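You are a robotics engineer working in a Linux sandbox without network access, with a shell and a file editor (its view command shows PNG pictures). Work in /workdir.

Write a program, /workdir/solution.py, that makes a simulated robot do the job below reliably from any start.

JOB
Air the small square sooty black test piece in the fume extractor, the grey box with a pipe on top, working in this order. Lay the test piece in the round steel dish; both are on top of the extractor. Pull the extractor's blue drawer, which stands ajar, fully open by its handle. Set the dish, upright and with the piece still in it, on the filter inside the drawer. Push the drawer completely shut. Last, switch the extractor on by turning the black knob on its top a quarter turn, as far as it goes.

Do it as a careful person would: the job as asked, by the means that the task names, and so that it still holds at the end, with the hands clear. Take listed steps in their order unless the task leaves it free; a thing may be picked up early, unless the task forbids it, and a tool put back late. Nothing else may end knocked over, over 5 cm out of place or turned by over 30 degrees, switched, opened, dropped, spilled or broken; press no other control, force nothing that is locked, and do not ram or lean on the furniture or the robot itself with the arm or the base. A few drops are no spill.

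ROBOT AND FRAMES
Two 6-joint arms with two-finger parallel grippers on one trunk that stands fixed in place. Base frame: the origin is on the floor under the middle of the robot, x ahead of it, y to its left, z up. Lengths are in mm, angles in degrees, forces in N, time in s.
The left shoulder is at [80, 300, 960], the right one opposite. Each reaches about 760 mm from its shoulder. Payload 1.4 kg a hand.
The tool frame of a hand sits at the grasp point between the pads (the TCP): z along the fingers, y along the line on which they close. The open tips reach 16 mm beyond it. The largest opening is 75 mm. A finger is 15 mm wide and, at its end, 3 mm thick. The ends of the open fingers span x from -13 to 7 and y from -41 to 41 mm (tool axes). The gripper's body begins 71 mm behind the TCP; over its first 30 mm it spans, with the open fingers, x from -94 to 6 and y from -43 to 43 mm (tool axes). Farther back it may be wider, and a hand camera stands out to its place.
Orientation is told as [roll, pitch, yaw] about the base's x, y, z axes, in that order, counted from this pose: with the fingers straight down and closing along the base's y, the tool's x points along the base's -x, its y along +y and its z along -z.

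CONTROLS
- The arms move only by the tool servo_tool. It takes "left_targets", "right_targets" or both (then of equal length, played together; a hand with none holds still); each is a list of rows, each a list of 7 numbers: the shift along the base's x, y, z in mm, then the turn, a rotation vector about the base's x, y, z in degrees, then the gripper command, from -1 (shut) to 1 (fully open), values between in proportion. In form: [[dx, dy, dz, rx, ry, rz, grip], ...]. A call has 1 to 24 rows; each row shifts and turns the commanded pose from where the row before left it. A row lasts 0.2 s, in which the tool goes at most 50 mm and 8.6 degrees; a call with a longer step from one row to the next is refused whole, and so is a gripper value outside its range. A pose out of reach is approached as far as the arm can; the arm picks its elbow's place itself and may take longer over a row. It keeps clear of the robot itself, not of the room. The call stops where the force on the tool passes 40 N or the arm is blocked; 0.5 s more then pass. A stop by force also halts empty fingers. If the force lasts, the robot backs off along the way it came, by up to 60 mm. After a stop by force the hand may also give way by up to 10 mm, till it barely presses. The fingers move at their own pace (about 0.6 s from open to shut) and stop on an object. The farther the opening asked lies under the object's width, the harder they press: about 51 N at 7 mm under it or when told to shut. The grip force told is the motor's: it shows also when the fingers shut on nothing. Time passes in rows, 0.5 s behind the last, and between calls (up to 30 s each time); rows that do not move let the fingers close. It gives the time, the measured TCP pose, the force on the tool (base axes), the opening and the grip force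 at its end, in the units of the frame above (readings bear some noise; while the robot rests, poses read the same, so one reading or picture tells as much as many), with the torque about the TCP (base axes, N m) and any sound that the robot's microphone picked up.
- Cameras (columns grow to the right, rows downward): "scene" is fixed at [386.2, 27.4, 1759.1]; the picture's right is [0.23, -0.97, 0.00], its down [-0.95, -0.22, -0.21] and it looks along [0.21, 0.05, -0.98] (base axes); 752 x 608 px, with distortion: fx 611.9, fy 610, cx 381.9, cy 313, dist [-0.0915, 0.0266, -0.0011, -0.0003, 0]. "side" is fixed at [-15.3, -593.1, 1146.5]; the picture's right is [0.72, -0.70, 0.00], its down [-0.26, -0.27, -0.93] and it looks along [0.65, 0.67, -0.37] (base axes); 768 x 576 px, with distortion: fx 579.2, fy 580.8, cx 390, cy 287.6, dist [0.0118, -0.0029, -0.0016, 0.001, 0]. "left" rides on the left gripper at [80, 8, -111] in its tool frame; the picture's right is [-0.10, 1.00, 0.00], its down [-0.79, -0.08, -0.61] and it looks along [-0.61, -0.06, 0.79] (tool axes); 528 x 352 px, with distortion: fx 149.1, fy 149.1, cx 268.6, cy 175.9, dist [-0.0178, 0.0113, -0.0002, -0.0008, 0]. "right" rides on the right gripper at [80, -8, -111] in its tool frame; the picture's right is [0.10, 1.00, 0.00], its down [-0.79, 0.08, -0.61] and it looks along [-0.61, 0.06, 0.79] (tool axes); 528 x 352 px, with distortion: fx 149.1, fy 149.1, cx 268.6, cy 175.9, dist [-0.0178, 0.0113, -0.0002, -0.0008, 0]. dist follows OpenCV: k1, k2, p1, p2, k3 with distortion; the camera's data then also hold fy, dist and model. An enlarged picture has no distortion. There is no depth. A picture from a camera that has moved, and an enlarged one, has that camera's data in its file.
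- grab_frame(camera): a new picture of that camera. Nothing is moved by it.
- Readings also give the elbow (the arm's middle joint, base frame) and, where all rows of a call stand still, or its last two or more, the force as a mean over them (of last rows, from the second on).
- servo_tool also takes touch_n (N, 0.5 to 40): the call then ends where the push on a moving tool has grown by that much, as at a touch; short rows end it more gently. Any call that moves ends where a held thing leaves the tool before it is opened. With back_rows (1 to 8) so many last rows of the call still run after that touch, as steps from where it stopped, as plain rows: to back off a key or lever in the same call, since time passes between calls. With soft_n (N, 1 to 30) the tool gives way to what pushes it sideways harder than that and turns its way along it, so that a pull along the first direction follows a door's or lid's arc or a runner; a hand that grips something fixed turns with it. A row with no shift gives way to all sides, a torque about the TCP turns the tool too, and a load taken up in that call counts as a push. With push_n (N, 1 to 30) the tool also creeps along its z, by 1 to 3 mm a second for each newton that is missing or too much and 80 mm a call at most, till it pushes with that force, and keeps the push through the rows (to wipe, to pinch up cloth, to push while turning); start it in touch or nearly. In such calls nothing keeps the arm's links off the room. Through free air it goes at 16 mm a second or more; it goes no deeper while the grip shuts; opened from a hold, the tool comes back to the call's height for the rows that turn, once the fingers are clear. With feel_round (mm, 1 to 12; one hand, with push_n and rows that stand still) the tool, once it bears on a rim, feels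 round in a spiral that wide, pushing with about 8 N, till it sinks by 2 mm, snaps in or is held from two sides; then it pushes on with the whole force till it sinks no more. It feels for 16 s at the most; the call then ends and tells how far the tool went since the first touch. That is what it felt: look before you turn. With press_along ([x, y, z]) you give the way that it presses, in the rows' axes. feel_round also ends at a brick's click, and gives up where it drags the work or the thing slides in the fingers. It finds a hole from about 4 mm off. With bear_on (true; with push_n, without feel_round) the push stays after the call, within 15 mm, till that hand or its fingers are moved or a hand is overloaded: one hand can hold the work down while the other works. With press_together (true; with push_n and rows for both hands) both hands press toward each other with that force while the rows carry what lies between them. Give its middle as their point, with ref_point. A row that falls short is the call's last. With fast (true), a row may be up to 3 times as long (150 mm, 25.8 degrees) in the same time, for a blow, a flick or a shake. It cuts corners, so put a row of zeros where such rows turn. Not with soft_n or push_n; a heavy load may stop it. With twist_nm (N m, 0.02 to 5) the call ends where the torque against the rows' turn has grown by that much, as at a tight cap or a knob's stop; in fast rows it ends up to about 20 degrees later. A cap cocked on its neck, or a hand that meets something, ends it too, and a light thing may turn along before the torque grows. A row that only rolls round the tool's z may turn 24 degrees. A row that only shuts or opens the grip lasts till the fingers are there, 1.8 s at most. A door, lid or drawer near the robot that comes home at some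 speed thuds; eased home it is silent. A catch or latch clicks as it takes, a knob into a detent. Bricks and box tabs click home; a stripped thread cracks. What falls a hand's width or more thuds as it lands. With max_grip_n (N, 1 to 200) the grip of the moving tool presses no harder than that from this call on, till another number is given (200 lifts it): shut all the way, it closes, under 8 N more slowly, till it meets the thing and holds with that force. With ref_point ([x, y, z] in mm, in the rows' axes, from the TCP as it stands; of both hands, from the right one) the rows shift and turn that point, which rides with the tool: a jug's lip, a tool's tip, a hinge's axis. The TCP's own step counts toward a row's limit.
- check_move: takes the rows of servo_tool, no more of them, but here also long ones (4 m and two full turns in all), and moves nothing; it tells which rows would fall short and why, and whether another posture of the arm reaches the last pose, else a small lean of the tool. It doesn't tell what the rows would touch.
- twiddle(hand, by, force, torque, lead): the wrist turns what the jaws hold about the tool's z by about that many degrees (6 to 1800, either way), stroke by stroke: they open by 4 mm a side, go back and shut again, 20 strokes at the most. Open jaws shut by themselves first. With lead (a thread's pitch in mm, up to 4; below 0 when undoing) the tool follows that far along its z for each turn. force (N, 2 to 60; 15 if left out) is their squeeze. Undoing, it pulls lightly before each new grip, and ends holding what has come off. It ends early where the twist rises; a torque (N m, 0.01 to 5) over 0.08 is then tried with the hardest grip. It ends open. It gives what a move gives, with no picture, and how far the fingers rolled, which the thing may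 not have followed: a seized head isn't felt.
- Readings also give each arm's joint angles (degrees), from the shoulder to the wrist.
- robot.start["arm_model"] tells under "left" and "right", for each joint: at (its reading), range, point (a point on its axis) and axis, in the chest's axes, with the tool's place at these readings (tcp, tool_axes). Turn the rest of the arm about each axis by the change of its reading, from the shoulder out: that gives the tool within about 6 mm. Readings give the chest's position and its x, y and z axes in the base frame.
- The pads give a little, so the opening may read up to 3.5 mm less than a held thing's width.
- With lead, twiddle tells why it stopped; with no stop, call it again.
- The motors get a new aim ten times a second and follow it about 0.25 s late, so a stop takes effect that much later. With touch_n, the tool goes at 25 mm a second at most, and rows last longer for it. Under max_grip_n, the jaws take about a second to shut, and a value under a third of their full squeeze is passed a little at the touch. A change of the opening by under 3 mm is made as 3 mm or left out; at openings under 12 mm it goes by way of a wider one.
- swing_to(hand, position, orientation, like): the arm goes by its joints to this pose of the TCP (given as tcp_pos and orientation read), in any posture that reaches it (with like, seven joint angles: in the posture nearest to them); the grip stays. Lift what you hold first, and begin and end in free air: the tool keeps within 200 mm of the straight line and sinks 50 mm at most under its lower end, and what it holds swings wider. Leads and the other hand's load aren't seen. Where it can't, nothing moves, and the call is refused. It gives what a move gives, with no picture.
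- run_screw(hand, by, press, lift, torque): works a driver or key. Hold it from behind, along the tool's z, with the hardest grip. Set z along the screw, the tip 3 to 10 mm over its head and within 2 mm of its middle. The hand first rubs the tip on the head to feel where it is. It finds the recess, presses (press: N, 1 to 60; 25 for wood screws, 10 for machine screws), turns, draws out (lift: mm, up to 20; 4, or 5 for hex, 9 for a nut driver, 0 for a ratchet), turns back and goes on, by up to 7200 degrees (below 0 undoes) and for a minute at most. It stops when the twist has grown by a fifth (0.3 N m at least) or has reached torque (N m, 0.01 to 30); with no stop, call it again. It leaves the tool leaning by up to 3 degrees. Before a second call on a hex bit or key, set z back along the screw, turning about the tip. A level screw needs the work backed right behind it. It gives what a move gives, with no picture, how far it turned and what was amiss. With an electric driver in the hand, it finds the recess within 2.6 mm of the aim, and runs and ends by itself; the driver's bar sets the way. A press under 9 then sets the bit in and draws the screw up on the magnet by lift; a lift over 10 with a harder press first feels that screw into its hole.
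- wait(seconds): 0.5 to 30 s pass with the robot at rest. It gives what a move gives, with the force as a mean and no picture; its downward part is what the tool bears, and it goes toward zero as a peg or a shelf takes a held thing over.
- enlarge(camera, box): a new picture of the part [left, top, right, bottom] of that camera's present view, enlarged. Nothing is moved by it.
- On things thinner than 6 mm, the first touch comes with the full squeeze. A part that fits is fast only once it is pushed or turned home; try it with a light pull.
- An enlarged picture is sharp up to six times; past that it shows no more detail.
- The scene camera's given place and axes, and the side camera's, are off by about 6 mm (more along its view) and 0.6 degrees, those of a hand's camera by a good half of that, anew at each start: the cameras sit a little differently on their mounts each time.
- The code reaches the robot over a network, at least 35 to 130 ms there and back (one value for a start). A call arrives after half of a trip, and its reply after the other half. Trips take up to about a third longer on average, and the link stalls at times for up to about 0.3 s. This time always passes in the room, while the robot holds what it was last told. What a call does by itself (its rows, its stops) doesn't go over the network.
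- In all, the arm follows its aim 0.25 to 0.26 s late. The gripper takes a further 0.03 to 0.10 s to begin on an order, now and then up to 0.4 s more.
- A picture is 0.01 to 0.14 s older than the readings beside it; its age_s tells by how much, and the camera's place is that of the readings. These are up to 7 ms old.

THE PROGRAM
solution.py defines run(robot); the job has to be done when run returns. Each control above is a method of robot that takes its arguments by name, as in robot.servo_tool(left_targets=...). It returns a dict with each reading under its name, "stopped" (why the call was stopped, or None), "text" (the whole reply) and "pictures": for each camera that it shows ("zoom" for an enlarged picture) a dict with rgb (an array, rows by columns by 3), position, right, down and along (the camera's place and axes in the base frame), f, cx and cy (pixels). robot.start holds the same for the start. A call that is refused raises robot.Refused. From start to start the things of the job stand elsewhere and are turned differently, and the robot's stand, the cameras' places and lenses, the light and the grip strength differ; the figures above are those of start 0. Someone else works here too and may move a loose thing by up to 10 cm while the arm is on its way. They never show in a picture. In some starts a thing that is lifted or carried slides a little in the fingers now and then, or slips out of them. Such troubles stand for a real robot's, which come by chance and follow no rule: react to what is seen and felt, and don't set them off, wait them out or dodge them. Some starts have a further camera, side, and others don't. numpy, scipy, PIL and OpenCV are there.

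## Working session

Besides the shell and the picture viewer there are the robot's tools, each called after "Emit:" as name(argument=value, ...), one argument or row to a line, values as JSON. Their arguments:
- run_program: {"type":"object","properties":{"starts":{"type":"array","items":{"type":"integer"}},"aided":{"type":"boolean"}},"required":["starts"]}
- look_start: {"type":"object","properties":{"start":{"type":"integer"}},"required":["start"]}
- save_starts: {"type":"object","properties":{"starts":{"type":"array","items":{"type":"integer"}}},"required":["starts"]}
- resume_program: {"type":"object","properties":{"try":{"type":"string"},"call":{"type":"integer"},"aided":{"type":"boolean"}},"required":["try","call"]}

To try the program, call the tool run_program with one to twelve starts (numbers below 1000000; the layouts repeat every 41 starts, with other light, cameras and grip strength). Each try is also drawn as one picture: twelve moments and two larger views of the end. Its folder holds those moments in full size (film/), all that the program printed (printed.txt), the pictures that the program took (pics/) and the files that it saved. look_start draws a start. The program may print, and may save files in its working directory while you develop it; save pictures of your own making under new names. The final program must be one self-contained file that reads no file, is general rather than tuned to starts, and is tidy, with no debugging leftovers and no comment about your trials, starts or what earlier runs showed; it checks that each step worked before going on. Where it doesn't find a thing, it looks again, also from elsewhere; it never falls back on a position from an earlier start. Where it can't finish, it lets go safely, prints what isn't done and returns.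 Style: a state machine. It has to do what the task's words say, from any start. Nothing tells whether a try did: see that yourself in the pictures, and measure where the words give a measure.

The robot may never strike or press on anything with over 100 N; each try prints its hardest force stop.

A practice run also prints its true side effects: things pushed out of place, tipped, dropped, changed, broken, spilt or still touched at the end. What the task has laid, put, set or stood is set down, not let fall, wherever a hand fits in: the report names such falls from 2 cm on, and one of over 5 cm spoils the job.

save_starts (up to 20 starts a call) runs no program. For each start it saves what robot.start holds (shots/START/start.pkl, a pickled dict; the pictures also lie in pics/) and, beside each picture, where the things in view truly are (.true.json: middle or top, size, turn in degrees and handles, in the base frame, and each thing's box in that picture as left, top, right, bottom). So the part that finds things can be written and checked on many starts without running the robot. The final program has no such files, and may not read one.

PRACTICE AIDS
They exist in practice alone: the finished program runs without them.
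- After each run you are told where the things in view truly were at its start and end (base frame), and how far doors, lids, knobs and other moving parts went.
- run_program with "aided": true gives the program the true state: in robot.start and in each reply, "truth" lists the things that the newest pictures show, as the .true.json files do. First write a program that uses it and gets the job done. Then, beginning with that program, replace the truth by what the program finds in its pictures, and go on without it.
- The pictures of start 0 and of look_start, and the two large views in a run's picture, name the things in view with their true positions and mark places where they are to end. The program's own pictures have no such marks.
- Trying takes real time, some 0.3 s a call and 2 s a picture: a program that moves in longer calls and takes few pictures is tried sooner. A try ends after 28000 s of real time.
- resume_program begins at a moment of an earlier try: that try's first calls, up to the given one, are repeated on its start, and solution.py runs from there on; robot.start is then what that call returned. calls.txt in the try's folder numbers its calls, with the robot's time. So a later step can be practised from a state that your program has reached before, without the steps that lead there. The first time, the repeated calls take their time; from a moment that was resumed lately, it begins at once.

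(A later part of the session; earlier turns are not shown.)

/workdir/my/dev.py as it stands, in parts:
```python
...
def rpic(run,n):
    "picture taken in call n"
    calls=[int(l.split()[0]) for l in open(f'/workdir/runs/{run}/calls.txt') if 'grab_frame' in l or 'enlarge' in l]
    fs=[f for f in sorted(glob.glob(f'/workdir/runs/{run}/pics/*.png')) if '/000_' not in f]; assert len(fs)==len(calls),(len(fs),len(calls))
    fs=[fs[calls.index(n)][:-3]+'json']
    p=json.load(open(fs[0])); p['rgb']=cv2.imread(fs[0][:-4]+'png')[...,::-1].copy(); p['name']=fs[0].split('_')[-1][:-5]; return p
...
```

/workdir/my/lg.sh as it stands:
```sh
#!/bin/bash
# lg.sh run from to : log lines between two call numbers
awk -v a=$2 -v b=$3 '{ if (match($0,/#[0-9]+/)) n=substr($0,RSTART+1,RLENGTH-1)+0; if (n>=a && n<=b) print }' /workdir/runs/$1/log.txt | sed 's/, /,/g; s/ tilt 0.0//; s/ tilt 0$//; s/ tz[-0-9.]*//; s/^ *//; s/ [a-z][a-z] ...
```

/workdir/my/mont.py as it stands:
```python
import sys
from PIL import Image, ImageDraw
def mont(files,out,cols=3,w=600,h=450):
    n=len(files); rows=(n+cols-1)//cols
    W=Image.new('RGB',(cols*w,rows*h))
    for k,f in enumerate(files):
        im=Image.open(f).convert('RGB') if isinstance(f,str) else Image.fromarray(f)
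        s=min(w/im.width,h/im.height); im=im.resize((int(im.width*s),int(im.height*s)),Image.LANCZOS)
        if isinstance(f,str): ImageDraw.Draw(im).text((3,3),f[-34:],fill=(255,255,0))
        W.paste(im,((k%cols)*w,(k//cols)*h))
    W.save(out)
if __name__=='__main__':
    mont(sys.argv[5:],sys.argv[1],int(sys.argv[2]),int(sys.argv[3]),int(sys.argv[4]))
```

```bash
cd /workdir/my && ./lg.sh 014_start30 66 86 200; ./lg.sh 014_start3 71 99 230 | grep -v '^#[0-9]* [lr] n'
```

```text
#66 spot piece fixed True 0.85/40 [-125.4,-23.2,13.5] yaw 32 true [-126.5,-23.3,14.0] yaw 32
[169s] == open_drawer
#67 spot drawer fixed True 0.60/166 0.41/168 [0.0,-60.1,0.0] yaw 0 true 60.0
#68 r n6 d[0,0,0] at [-36.4,-591.5,196.0] q[0,4,99,77,0,0] F[0,0,0] o35.9 
#69 r n15 d[175,156,-310] at [-17.2,-355.2,-106.5] q[13,53,108,-6,5,-61] F[-3,-2,3] o35.9 
#70 look r  jump [3.0,-1.3,-8.9,-0.3,1.9,0.6] ex0.73/52 dr0.47/77
#70 spot drawer hand True 0.47/78 0.05/44 [0.0,-59.7,0.0] yaw 0 true 60.0
#71 r n3 d[18,9,-26] at [-11.3,-336.5,-140.6] q[14,60,103,-8,4,-62] F[-4,-1,4] o35.9 
#72 look r  jump [1.7,-1.1,0.5,0.1,0.2,0.3] ex0.71/44 dr0.42/72
#72 spot drawer hand False 0.42/72 0.19/45 [0.0,-59.7,0.0] yaw 0 true 60.0
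#73 spot drawer fixed True 0.60/154 0.43/155 [0.0,-60.2,0.0] yaw 0 true 60.0
#74 r n3 d[1,1,-13] at [-12.2,-336.4,-153.7] q[15,62,101,-8,4,-62] F[-3,-1,3] o35.9 
#75 r n2 d[6,-1,5] at [-8.8,-332.3,-150.9] q[15,62,100,-8,4,-62] F[-2,0,1] o35.9 
#76 r n4 d[8,6,-25] at [-3.3,-322.9,-172.0] q[15,68,94,-8,3,-62] F[-3,-1,3] o35.9 
#77 r n6 d[0,0,0] at [-3.1,-322.6,-171.9] q[15,68,94,-8,3,-62] F[-3,-2,3] o11.8 
#78 r n19 d[-164,-162,10] at [-1.1,-549.7,-176.4] q[-11,59,139,-40,14,-38] F[4,2,-11] o11.8 
#79 r n3 d[-7,0,4] at [-1.3,-557.2,-175.8] q[-12,58,139,-39,14,-37] F[7,0,-18] o11.8 
#80 r n4 d[-7,-1,3] at [-1.5,-565.6,-175.8] q[-13,58,140,-38,14,-35] F[8,1,-20] o11.8 
#81 r n4 d[-5,-2,4] at [-2.0,-568.6,-175.5] q[-14,58,140,-39,14,-35] F[14,6,-27] o11.8 
#82 r n3 d[-6,-1,3] at [-0.7,-568.0,-176.6] q[-14,58,140,-39,14,-35] F[0,0,-1] o11.8 stopped in row 3 (right hand): the force on the tool passed its limit at 54 N (the readings are from after the
[213s] OPEN_DRAWER: the right arm was stopped: stopped in row 3 (right hand): the force on the tool passed its limit at 54 N (the readings are from after the stop); the commanded pose is now the measu
[213s] == let_go
#83 r n2 d[1,0,-4] at [0.4,-566.8,-176.5] q[-14,58,140,-39,14,-35] F[-1,0,3] o11.8 
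#84 r n6 d[0,0,0] at [1.5,-566.1,-177.2] q[-14,58,140,-39,14,-35] F[-1,0,2] o35.7 
#85 r n8 d[-24,-9,54] at [-12.0,-591.1,-127.0] q[-18,44,149,-33,16,-31] F[1,1,-3] o35.7 
[218s] == open_drawer
#86 spot drawer fixed True 0.70/232 0.33/236 [0.0,-299.8,0.0] yaw 0 true 300.0
#72 load dish 0.53/78 [0.1,-0.2,-1.1,-1.9,1.4,0.4] 0.54/77 [0.1,-0.1,-2.1,-2.2,1.4,0.4] [-2.8,-4.3,16.2] yaw -0 tilt 3.6 true [1.5,-4.2,14.0] yaw 21 tilt 4 lead [-0.1,-0.2,-1.8,-0.3,-1.9,0.0] [0.0,-1.2,-0.7,-1.0,-1.8,0.4]
#72 look l  jump [0.5,0.1,-1.0,0.1,0.0,-0.1] ex0.90/70
[186s] == set_dish
#75 load dish 0.53/76 [-1.9,1.3,3.6,-1.3,1.6,-1.1] 0.55/76 [-3.1,0.2,5.9,-0.7,1.6,-0.3] [-8.6,-357.9,-162.5] yaw 1 tilt 4.0 true [-13.3,-355.7,-164.0] yaw 21 tilt 4 lead [-0.1,-1.7,-1.4,-3.2,-1.5,0.3] [0.0,-1.1,-0.6,-2.3,-0.7,0.4]
#75 look l  jump [-7.5,3.9,-4.0,0.3,0.8,-0.3] dr0.61/73
#77 load dish 0.54/76 [0.0,-0.4,0.9,0.2,0.0,-0.1] 0.54/76 [-0.3,-0.7,1.7,0.4,0.0,0.2] [2.3,-362.0,-173.2] yaw -0 tilt 0.6 true [2.9,-359.2,-170.0] yaw 20 tilt 2 lead [-0.1,-1.7,-1.4,-3.3,-1.3,0.3] [0.0,-1.2,-0.7,-2.6,-0.6,0.5]
#77 look l  jump [-0.3,5.3,-0.7,-1.3,-0.3,-0.3] ex0.92/2 dr0.63/72
[203s] == touch_down
[210s] == let_go
#87 spot dish fixed False 0.40/120 0.17/72 [2.9,-362.2,-195.0] yaw -1 true [5.1,-358.5,-195.0] yaw 20
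[244s] rest: the right arm has no clear way
#88 spot dish fixed False 0.40/120 0.19/75 [2.9,-362.2,-195.0] yaw -1 true [5.1,-358.5,-195.0] yaw 20
#89 look l  jump [4.2,2.7,3.6,0.7,0.3,-0.2] ex0.87/122 dr0.47/172 di0.27/107 pi0.73/40
#89 spot dish hand False 0.29/106 0.24/105 [2.9,-362.2,-195.0] yaw -1 true [5.1,-358.5,-195.0] yaw 20
#90 look r  jump [6.8,2.5,-1.3,0.6,-0.6,0.0] ex0.79/109 dr0.69/59
#90 spot dish hand False 0.37/72 0.36/72 [2.9,-362.2,-195.0] yaw -1 true [5.1,-358.5,-195.0] yaw 20
#93 look l  jump [0.8,5.6,0.2,1.0,0.2,0.4] ex0.80/77 dr0.61/106 di0.27/96 pi0.78/40
#93 spot dish hand False 0.27/96 0.25/61 [2.9,-362.2,-195.0] yaw -1 true [5.1,-358.5,-195.0] yaw 20
#95 look l  jump [-1.8,1.1,-1.0,-0.1,0.2,-0.1] ex0.75/179 dr0.60/152 di0.28/114 pi0.78/40
#95 spot dish hand False 0.29/114 0.24/109 [2.9,-362.2,-195.0] yaw -1 true [5.1,-358.5,-195.0] yaw 20
#97 look l  jump [0.2,-1.2,1.5,0.3,-0.4,-0.2] ex0.79/31 dr0.60/134 di0.26/108 pi0.69/40
#97 spot dish hand False 0.35/16 0.00/0 [2.9,-362.2,-195.0] yaw -1 true [5.1,-358.5,-195.0] yaw 20
[286s] SET_DISH: the dish isn't in sight
[286s] == take_dish
```

```bash
cd /workdir/my && cat v1.py; ./lg.sh 014_start4 74 121 230 | grep -E 'spot|load' | head -12; ./lg.sh 014_start30 157 185 200 | cut -c1-150; grep -E '#(16[6-9]|17[0-9]) l' ../runs/014_start30/log.txt | grep -o 'tz[-0-9.]*' | tr '\n' ' '
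```

```text
# v1.py run:n[:name] ... : draw the fit from the true place
from dev import *
ims=[]
for a in sys.argv[1:]:
    run,n,*nm=a.split(':'); v,r=spot_view(run,int(n),*nm); name=r[2]; P=truth_places(run,r[-1])
    f=v.fit({**r[5],name:P[name]},{name:3*np.array(FREEDOM[name])}); print(a,sup(f),difference(P[name],f.places[name]))
    ims.append(draw(v,2))
mont(ims,'/tmp/a.png',2 if len(ims)<5 else 3,*((760,600) if len(ims)<5 else (560,440)))
#75 load dish 0.65/81 [-3.5,1.2,0.0,2.0,0.1,1.1] 0.66/80 [-5.2,1.2,0.0,1.9,0.6,-0.2] [-13.7,-63.0,12.2] yaw -2 tilt 3.7 true [-15.4,-63.6,11.0] yaw -10 tilt 5 lead [0.0,-2.0,-0.2,-3.3,-0.1,-0.2] [0.0,-1.3,-0.8,-2.2,-0.1,-0.4]
#78 load dish 0.10/79 [-1.7,-0.9,0.3,0.4,-1.0,0.8] 0.34/86 [3.0,-2.0,12.6,6.7,21.2,-1.7] [-2.6,-366.7,-144.1] yaw 15 tilt 1.3 true [-15.4,-356.4,-184.0] yaw 18 tilt 17 lead [0.0,-1.8,-0.2,-3.4,2.6,-0.4] [0.0,-1.2,-0.7,-1.7,1.6,-0.
#80 load dish 0.18/82 [-0.8,-0.7,-1.1,0.1,1.4,0.4] 0.39/91 [15.2,-3.3,11.9,3.6,9.9,-2.3] [2.5,-362.0,-168.4] yaw 15 tilt 0.9 true [-1.3,-350.7,-192.0] yaw 19 tilt 5 lead [0.2,-0.9,-0.8,-3.4,2.6,-0.7] [0.0,-1.2,-0.7,-1.8,1.6,-0.4]
#99 spot dish fixed False 0.40/120 0.19/72 [6.4,-361.5,-195.0] yaw 15 true [5.1,-348.6,-195.0] yaw 19
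#100 spot dish fixed False 0.40/87 0.20/61 [6.4,-361.5,-195.0] yaw 15 true [5.1,-348.6,-195.0] yaw 19
#103 spot dish fixed False 0.39/120 0.18/71 [6.4,-361.5,-195.0] yaw 15 true [5.1,-348.6,-195.0] yaw 19
#104 spot dish fixed False 0.29/108 0.22/91 [6.4,-361.5,-195.0] yaw 15 true [5.1,-348.6,-195.0] yaw 19
#105 spot dish hand False 0.32/79 0.30/105 [6.4,-361.5,-195.0] yaw 15 true [5.1,-348.6,-195.0] yaw 19
#106 spot dish hand False 0.28/100 0.27/85 [6.4,-361.5,-195.0] yaw 15 true [5.1,-348.6,-195.0] yaw 19
#108 spot dish hand False 0.28/92 0.24/68 [6.4,-361.5,-195.0] yaw 15 true [5.1,-348.6,-195.0] yaw 19
#110 spot dish hand False 0.39/93 0.34/99 [6.4,-361.5,-195.0] yaw 15 true [5.1,-348.6,-195.0] yaw 19
#112 spot dish hand False 0.29/112 0.17/20 [6.4,-361.5,-195.0] yaw 15 true [5.1,-348.6,-195.0] yaw 19
#157 r n16 d[-219,-207,313] at [-32.9,-584.0,194.8] q[0,4,98,77,0,0] F[0,0,-2] o35.7 
[381s] == turn_knob
#158 spot knob fixed True 0.80/46 0.45/46 [-130.0,-140.0,0.0] yaw -46 true 0.0
#159 l n6 d[0,0,0] at [-455.2,-162.2,189.3] q[0,3,100,77,0,0] F[1,0,0] o27.5 
#160 l n19 d[232,-204,-89] at [-145.0,-145.8,106.2] q[-18,60,31,87,-1,107] F[-9,3,-1] o27.5 
#161 look l  jump [-2.9,0.0,-0.1,0.9,-0.2,0.2] ex0.78/110 dr0.68/43 kn0.78/45
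#161 spot knob hand True 0.78/45 0.52/44 [-130.0,-140.0,0.0] yaw -44 true 0.0
#162 l n3 d[17,-11,-42] at [-130.1,-142.3,65.5] q[-19,67,28,83,-2,109] F[-2,1,0] o27.5 
#163 look l  jump [0.4,-0.0,-0.7,0.6,0.0,0.1] ex0.72/89 dr0.43/64 kn0.82/44
#163 spot knob hand True 0.82/44 0.56/39 [-130.0,-140.0,0.0] yaw -46 true 0.0
#164 l n3 d[1,4,-17] at [-128.5,-139.9,46.3] q[-18,69,28,81,-2,106] F[-2,0,2] o27.5 
#165 l n3 d[-4,-1,9] at [-134.5,-144.0,39.8] q[-18,68,32,80,-2,106] F[1,0,-1] o27.5 
#166 l n2 d[4,0,7] at [-131.3,-141.3,52.7] q[-18,68,28,82,-2,107] F[8,-2,0] o27.5 
#167 l n7 d[-2,-2,-32] at [-128.6,-141.0,30.2] q[-18,68,34,76,-3,106] F[-15,4,0] o27.5 
#168 l n3 d[-2,2,-9] at [-129.6,-141.8,24.1] q[-18,68,35,76,-2,106] F[5,-1,4] o27.5 
#169 l n6 d[0,0,0] at [-128.6,-141.6,23.8] q[-18,68,34,76,-2,107] F[-2,1,2] o10.7 
#170 l n5 d[3,2,14] at [-130.4,-141.3,24.1] q[-18,65,41,70,-3,97] F[6,-3,0] o11.8 
#171 l n5 d[-3,-1,-7] at [-130.2,-141.9,24.4] q[-18,68,36,72,-3,86] F[-10,2,-1] o12.0 
#172 l n5 d[2,0,7] at [-130.8,-142.8,24.4] q[-18,66,39,68,-3,77] F[4,-1,-1] o12.6 
#173 l n4 d[0,1,0] at [-131.3,-144.0,24.8] q[-18,65,41,65,-3,67] F[2,-1,-1] o13.0 
#174 l n4 d[-1,3,-9] at [-132.5,-142.8,24.9] q[-19,67,37,66,-3,56] F[-6,2,0] o13.0 
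#175 l n5 d[1,-2,9] at [-134.0,-142.3,25.6] q[-19,64,42,62,-3,47] F[12,-4,1] o13.0 
#176 l n4 d[2,0,-8] at [-133.7,-144.0,26.0] q[-20,65,40,62,-3,37] F[-4,2,1] o12.6 
#177 l n4 d[-1,1,1] at [-134.2,-142.9,27.0] q[-20,65,40,61,-2,28] F[9,-2,2] o12.2 
#178 l n4 d[0,0,-1] at [-134.3,-142.5,27.3] q[-21,66,36,63,-2,20] F[-8,3,1] o11.5  heard: click
#179 l n5 d[2,0,8] at [-134.0,-142.8,28.0] q[-22,65,40,60,-2,13] F[1,-1,1] o13.7 
[411s] == let_go
#180 l n4 d[-5,-3,1] at [-133.4,-143.7,27.9] q[-22,66,38,62,-1,14] F[-6,2,-2] o13.2 
#181 l n6 d[0,0,0] at [-132.5,-143.2,28.1] q[-22,65,40,60,-2,13] F[3,-1,0] o26.2 
#182 l n7 d[-8,4,57] at [-141.6,-147.9,75.6] q[-22,65,29,73,-2,13] F[2,-1,-2] o26.2 
#183 look l  jump [-0.4,-0.2,-2.5,-0.3,-0.3,-0.0] ex0.81/122 dr0.70/67 kn0.39/40
#183 spot knob hand True 0.63/50 0.54/34 [-130.0,-140.0,0.0] yaw 39 true 89.3
#184 l n13 d[-244,210,102] at [-458.8,-165.1,190.2] q[0,2,100,77,-1,0] F[3,-1,1] o26.2 
#185 spot knob fixed True 0.51/46 0.41/46 [-130.0,-140.0,0.0] yaw 44 true 89.3
[421s] The job is done.
real 421s
tz-0.03 tz0.06 tz-0.01 tz-0.01 tz0.04 tz0.07 tz0.04 tz0.05 tz0.0 tz0.06 tz0.06 tz-0.03 tz0.28 tz0.69 
```

```bash
cd /workdir/my && python3 v1.py 014_start3:87 014_start3:95 014_start4:99 014_start4:112
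```

```text
014_start3:87 di0.40/120 [-0.1 -3.6  0.   0.   0.   0. ]
014_start3:95 di0.29/114 [ 1.3 -0.9  0.   0.   0.   0. ]
014_start4:99 di0.40/120 [-1.2 -4.6  0.   0.   0.   0. ]
014_start4:112 di0.25/110 [2.9 5.2 0.  0.  0.  0. ]
```

View /tmp/a.png

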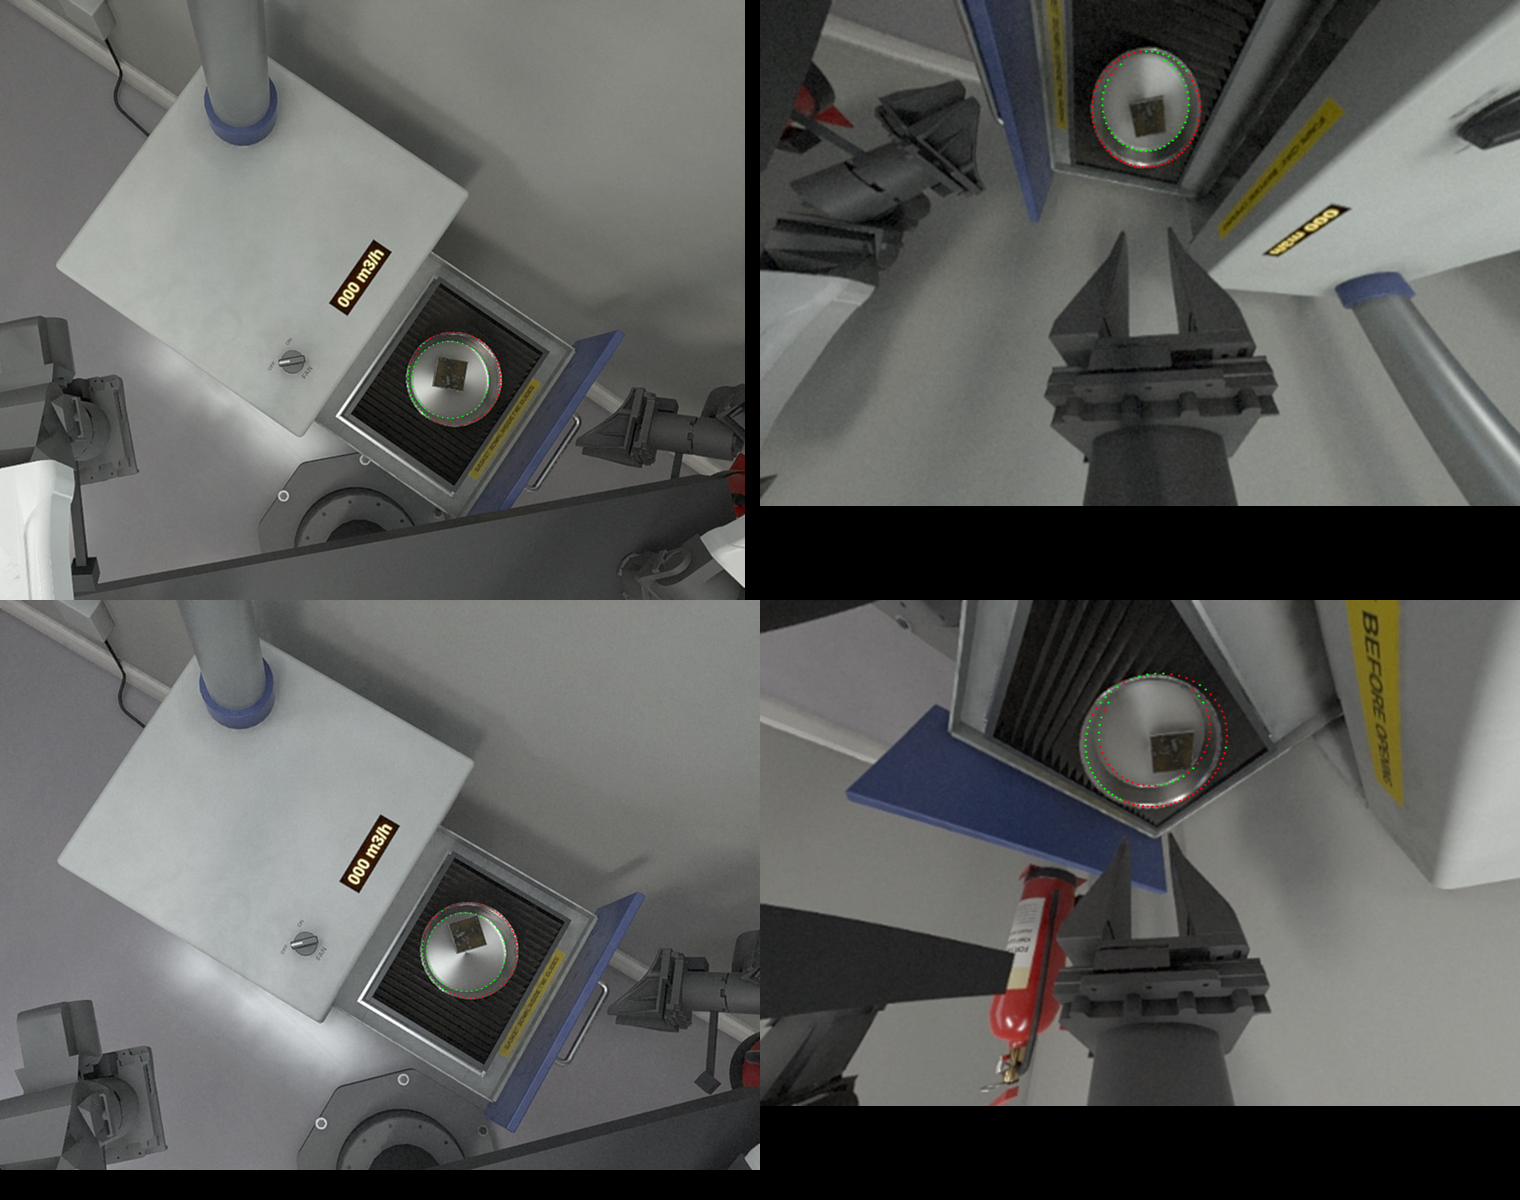

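```bash
cd /workdir/my && ./lg.sh 014_start4 70 98 150 | grep -v look; python3 - <<'E'
from dev import *
ims=[cv2.resize((255*(rpic(r,n)['rgb']/255.)**.7).astype(np.uint8),None,fx=1.4,fy=1.4) for r,n in (('014_start4',75),('014_start4',78),('014_start30',183),('014_start30',185),('014_start30',158),('014_start22',165))]
mont(ims,'/tmp/a.png',3,600,420)
E
```

```text
#70 l n7 d[5,-6,-34] at [-78.8,-73.9,33.0] q[-23,54,61,52,-12,-94] F[-5,4,1] o28.1 
#71 l n3 d[7,0,9] at [-73.8,-69.8,36.4] q[-23,54,60,51,-12,-95] F[-2,2,0] o28.1 
#72 l n3 d[-6,1,1] at [-77.0,-73.2,32.7] q[-23,54,61,51,-12,-95] F[6,-2,0] o28.1 
#73 l n6 d[0,0,0] at [-75.8,-72.4,34.8] q[-23,54,61,51,-12,-95] F[4,-1,1] o5.0 
#74 l n10 d[18,-8,49] at [-81.0,-74.2,50.5] q[-23,54,57,57,-12,-95] F[-9,3,-7] o5.0 
#75 load dish 0.65/81 [-3.5,1.2,0.0,2.0,0.1,1.1] 0.66/80 [-5.2,1.2,0.0,1.9,0.6,-0.2] [-13.7,-63.0,12.2] yaw -2 tilt 3.7 true [-15.4,-63.6,11.0] yaw -1
[210s] == set_dish
#76 l n19 d[-153,-196,15] at [-48.7,-317.0,69.8] q[-52,50,59,52,-1,-55] F[1,0,-4] o3.2 
#77 l n19 d[-66,-48,-191] at [-65.6,-397.2,-109.1] q[-62,67,70,23,5,-41] F[-2,3,-1] o3.2 
#78 load dish 0.10/79 [-1.7,-0.9,0.3,0.4,-1.0,0.8] 0.34/86 [3.0,-2.0,12.6,6.7,21.2,-1.7] [-2.6,-366.7,-144.1] yaw 15 tilt 1.3 true [-15.4,-356.4,-184.
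#79 l n3 d[8,1,-28] at [-61.3,-393.0,-135.6] q[-62,70,69,19,7,-42] F[-2,1,0] o2.2 
#80 load dish 0.18/82 [-0.8,-0.7,-1.1,0.1,1.4,0.4] 0.39/91 [15.2,-3.3,11.9,3.6,9.9,-2.3] [2.5,-362.0,-168.4] yaw 15 tilt 0.9 true [-1.3,-350.7,-192.0]
[226s] == touch_down
#81 l n4 d[-1,4,-18] at [-56.3,-394.2,-140.9] q[-62,72,67,19,7,-42] F[-5,7,3] o2.2 
#82 l n4 d[-6,13,-15] at [-57.2,-393.6,-142.7] q[-62,72,67,19,7,-42] F[0,-6,5] o2.2 
#83 l n3 d[-3,7,-9] at [-57.6,-392.8,-143.5] q[-62,73,67,20,7,-42] F[-5,4,9] o2.2 
#84 l n3 d[-3,5,-8] at [-57.9,-393.1,-144.0] q[-62,73,67,19,7,-42] F[-6,2,10] o2.2 
#85 l n3 d[-3,5,-7] at [-58.3,-393.0,-145.0] q[-62,73,67,19,7,-42] F[-3,-1,12] o2.2 
#86 l n2 d[-3,4,-4] at [-58.4,-393.8,-145.2] q[-62,73,67,19,6,-42] F[-8,5,14] o2.2 
#87 l n4 d[3,-5,-10] at [-58.1,-393.2,-146.0] q[-62,73,66,20,6,-42] F[-10,9,19] o2.2 
#88 l n6 d[2,-3,13] at [-57.2,-393.1,-144.9] q[-62,73,67,19,6,-42] F[-2,-5,11] o2.2 
#89 l n6 d[-1,1,6] at [-56.8,-392.6,-144.5] q[-62,72,68,18,6,-42] F[-4,0,10] o2.2 
#90 l n6 d[-5,4,-5] at [-56.9,-393.0,-144.3] q[-62,72,67,19,6,-42] F[-4,2,11] o2.2 
#91 l n4 d[-4,6,0] at [-57.9,-392.4,-145.2] q[-62,72,68,18,6,-42] F[-2,-3,9] o2.2 
#92 l n4 d[-1,1,-2] at [-57.4,-392.3,-144.8] q[-62,72,67,19,6,-42] F[-3,1,10] o2.2 
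#93 l n5 d[-5,7,-2] at [-57.7,-392.3,-145.1] q[-62,73,67,19,6,-42] F[-1,-1,8] o2.2 
[255s] == let_go
#94 l n12 d[10,-37,39] at [-56.4,-395.2,-142.3] q[-62,72,67,19,7,-42] F[-1,2,0] o2.2 
#95 l n6 d[0,0,0] at [-59.0,-394.4,-143.0] q[-62,72,67,20,7,-42] F[0,1,0] o28.1 
#96 l n8 d[-16,2,61] at [-74.1,-402.3,-88.0] q[-63,62,74,23,7,-40] F[3,-5,-2] o28.1 
#97 l n16 d[52,177,261] at [-160.6,-242.8,178.4] q[-45,31,65,72,8,-29] F[4,-5,2] o28.1 
#98 l n16 d[-88,263,1] at [-409.3,-117.5,182.5] q[0,4,100,77,0,0] F[6,-1,2] o28.1 Traceback (most recent call last):
  File "<stdin>", line 2, in <module>
  File "/workdir/my/dev.py", line 31, in rpic
    fs=[fs[calls.index(n)][:-3]+'json']
           ~~~~~~~~~~~^^^
ValueError: 165 is not in list
```

View /tmp/a.png

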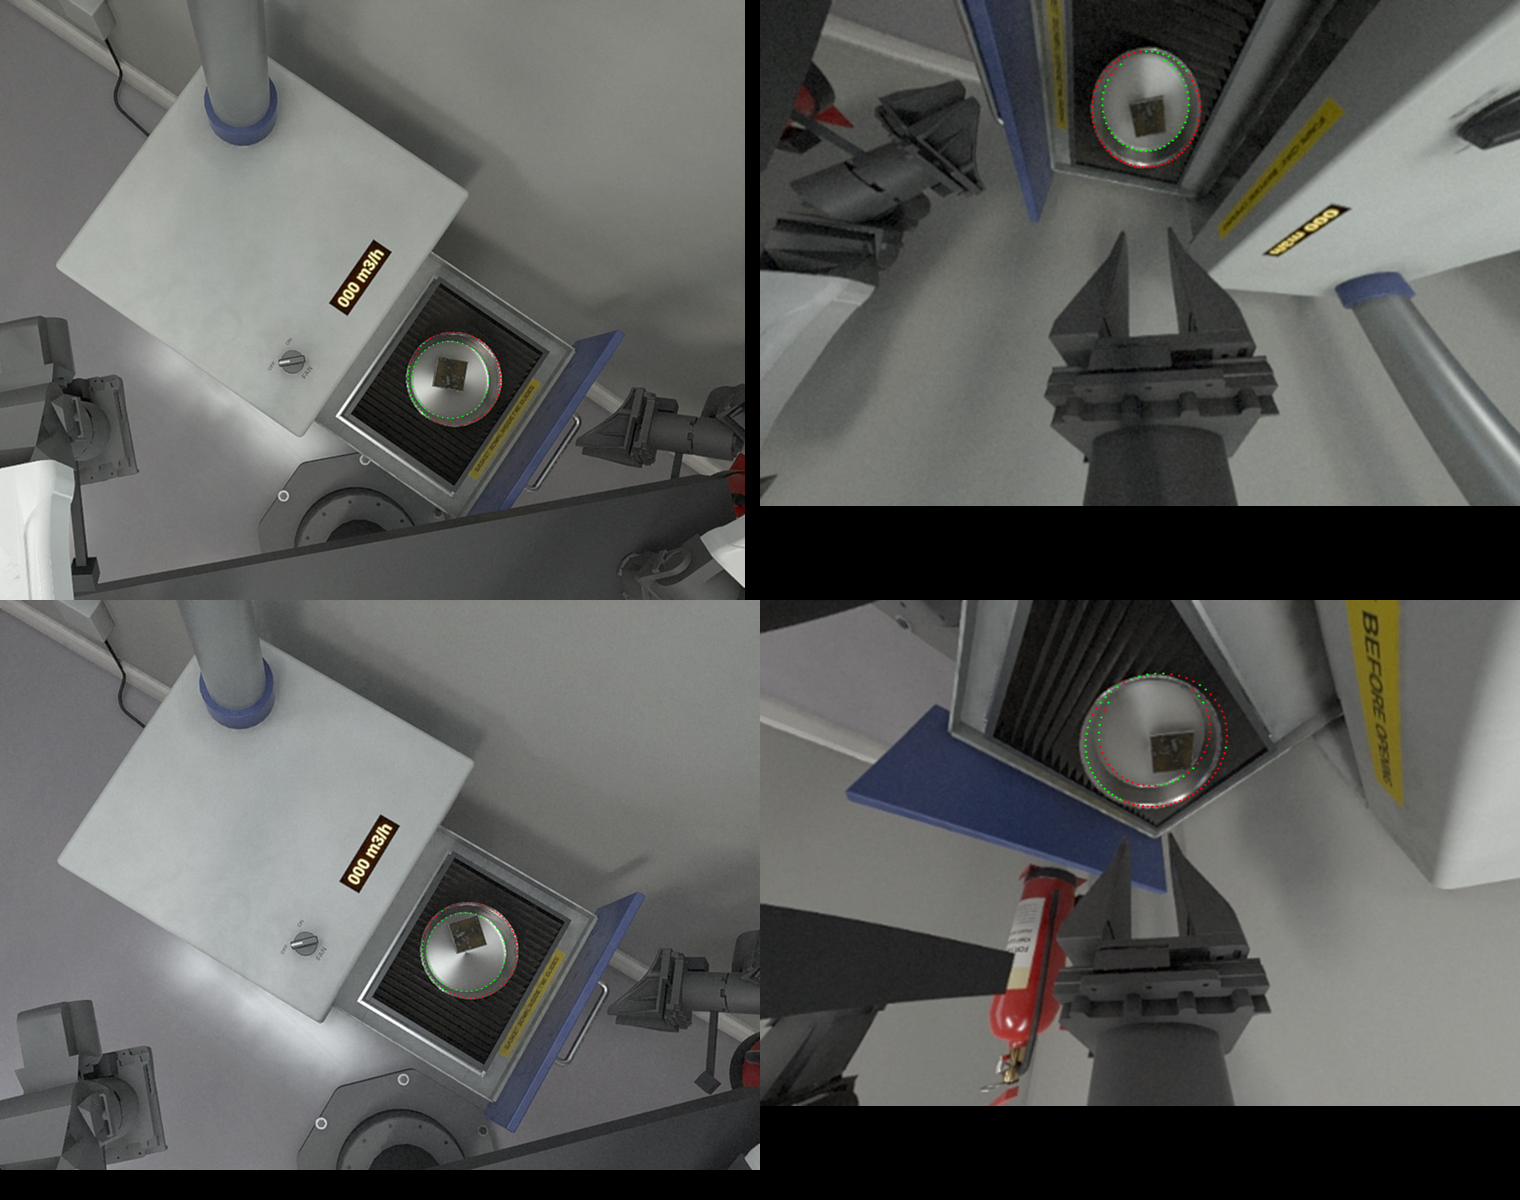

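```bash
cd /workdir/my && ./lg.sh 014_start22 123 165 130 | grep -v look; python3 - <<'E'
from dev import *
ims=[cv2.resize((255*(rpic(r,n)['rgb']/255.)**.7).astype(np.uint8),None,fx=1.4,fy=1.4) for r,n in (('014_start4',75),('014_start4',78),('014_start30',183),('014_start30',185),('014_start30',158),('014_start3',75))]
mont(ims,'/tmp/a.png',3,520,350)
E
```

```text
#123 l n24 d[-277,189,309] at [-322.9,-82.1,186.1] q[61,1,102,76,2,-61] F[3,2,1] o35.5 
[309s] == turn_knob
#124 spot knob fixed False 0.34/46 0.25/46  true 0.0
#125 spot knob fixed False 0.34/46 0.25/46  true 0.0
#126 spot knob hand False 0.00/0 0.00/0  true 0.0
#127 spot knob hand False 0.00/0 0.00/0  true 0.0
#128 l n8 d[157,-72,-61] at [-162.7,-161.1,126.4] q[36,19,95,70,0,-1] F[1,2,1] o35.5 
#129 spot knob hand True 0.59/40 0.36/40 [-130.0,-140.0,0.0] yaw -78 true 0.0
#130 l n6 d[0,0,0] at [-162.2,-162.7,126.6] q[36,19,95,70,0,-1] F[-4,-2,-1] o25.4 
#131 l n15 d[28,18,-34] at [-132.4,-143.5,95.5] q[42,24,96,64,-1,58] F[-1,-2,0] o25.4 
#132 spot knob hand True 0.65/44 0.57/48 [-130.0,-140.0,0.0] yaw -47 true 0.0
#133 l n8 d[2,2,6] at [-130.5,-141.5,98.5] q[43,18,102,63,0,89] F[4,2,0] o25.4 
#134 spot knob hand True 0.79/48 0.54/45 [-130.0,-140.0,0.0] yaw -44 true 0.0
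#135 l n3 d[-1,-3,-47] at [-130.9,-142.5,58.3] q[43,21,108,54,0,92] F[1,2,1] o25.4 
#136 spot knob hand True 0.80/57 0.72/33 [-130.0,-140.0,0.0] yaw -43 true 0.0
#137 l n3 d[2,-2,-12] at [-131.7,-142.6,45.4] q[42,22,110,52,0,94] F[-1,1,1] o25.4 
#138 l n3 d[5,4,12] at [-130.1,-141.6,48.4] q[42,22,109,52,0,94] F[0,1,-2] o25.4 
#139 l n8 d[-5,-5,-35] at [-130.6,-142.3,24.5] q[42,25,112,47,0,94] F[-1,0,2] o25.4 
#140 l n3 d[4,3,7] at [-130.8,-142.0,24.7] q[42,24,113,46,0,94] F[1,3,0] o25.4 
#141 l n2 d[2,0,-1] at [-129.9,-142.4,25.4] q[42,24,112,46,0,94] F[-2,-1,0] o25.4 
#142 l n6 d[0,0,0] at [-128.5,-142.4,26.8] q[42,24,112,47,0,92] F[-2,-1,0] o10.1 
#143 l n4 d[-1,4,0] at [-129.1,-141.8,26.2] q[42,26,110,48,0,85] F[-7,-7,1] o10.1 
#144 l n5 d[0,-1,0] at [-129.5,-142.7,26.3] q[42,27,108,48,0,74] F[-3,-2,0] o10.1 
#145 l n4 d[-1,0,0] at [-129.8,-142.7,26.3] q[42,29,105,50,0,64] F[-3,-2,0] o10.1 
#146 l n4 d[2,3,0] at [-129.9,-142.5,26.2] q[41,30,103,50,0,55] F[-5,-4,1] o10.1 
#147 l n4 d[2,2,0] at [-130.2,-142.1,26.5] q[40,31,102,51,0,46] F[-5,-2,2] o10.1 
#148 l n4 d[1,1,0] at [-130.5,-142.4,26.4] q[40,32,100,51,0,37] F[-2,-4,1] o10.1 
#149 l n4 d[0,-1,0] at [-130.7,-142.4,26.3] q[38,33,99,52,0,27] F[-4,-3,0] o10.1 
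#150 l n4 d[1,0,0] at [-131.3,-142.2,26.6] q[38,33,98,52,0,18] F[-5,-4,1] o10.1 
#151 l n4 d[0,0,0] at [-131.3,-142.3,26.3] q[36,34,97,53,0,9] F[-4,-3,1] o10.1  heard: click
#152 l n4 d[-2,-2,0] at [-131.6,-142.0,26.2] q[36,34,97,52,0,6] F[-1,-1,1] o10.5 
#153 l n5 d[0,-2,1] at [-131.9,-141.6,26.2] q[35,33,98,52,0,-4] F[2,3,3] o15.2 
[359s] == let_go
#154 l n6 d[-7,-4,2] at [-133.2,-142.7,26.5] q[35,33,98,52,1,-2] F[-5,-1,0] o14.8 
#155 l n6 d[0,0,0] at [-133.0,-143.4,26.1] q[35,33,98,52,0,-3] F[2,1,0] o25.7 
#156 l n8 d[2,3,62] at [-133.5,-144.2,81.9] q[35,29,91,64,0,-3] F[0,0,-2] o25.7 
#157 spot knob hand True 0.65/46 0.42/38 [-130.0,-140.0,0.0] yaw 48 true 90.0
#158 l n9 d[-185,52,98] at [-319.6,-85.5,185.5] q[62,1,102,77,0,-62] F[2,1,0] o25.7 
#159 spot knob fixed False 0.41/48 0.36/46 [-130.0,-140.0,0.0] yaw 48 true 90.0
#160 spot knob fixed False 0.41/48 0.35/46 [-130.0,-140.0,0.0] yaw 48 true 90.0
#161 spot knob hand False 0.00/0 0.00/0 [-130.0,-140.0,0.0] yaw 48 true 90.0
#162 spot knob hand False 0.00/0 0.00/0 [-130.0,-140.0,0.0] yaw 48 true 90.0
#163 l n9 d[158,-71,-59] at [-160.8,-161.2,129.7] q[35,19,95,70,0,-2] F[-2,0,0] o25.7 
#164 spot knob hand True 0.53/47 0.58/33 [-130.0,-140.0,0.0] yaw 41 true 90.0
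#165 l n8 d[-159,72,59] at [-318.9,-85.4,186.1] q[62,1,102,77,0,-61] F[1,2,0] o25.7 
[378s] The job is done.
real 378s
```

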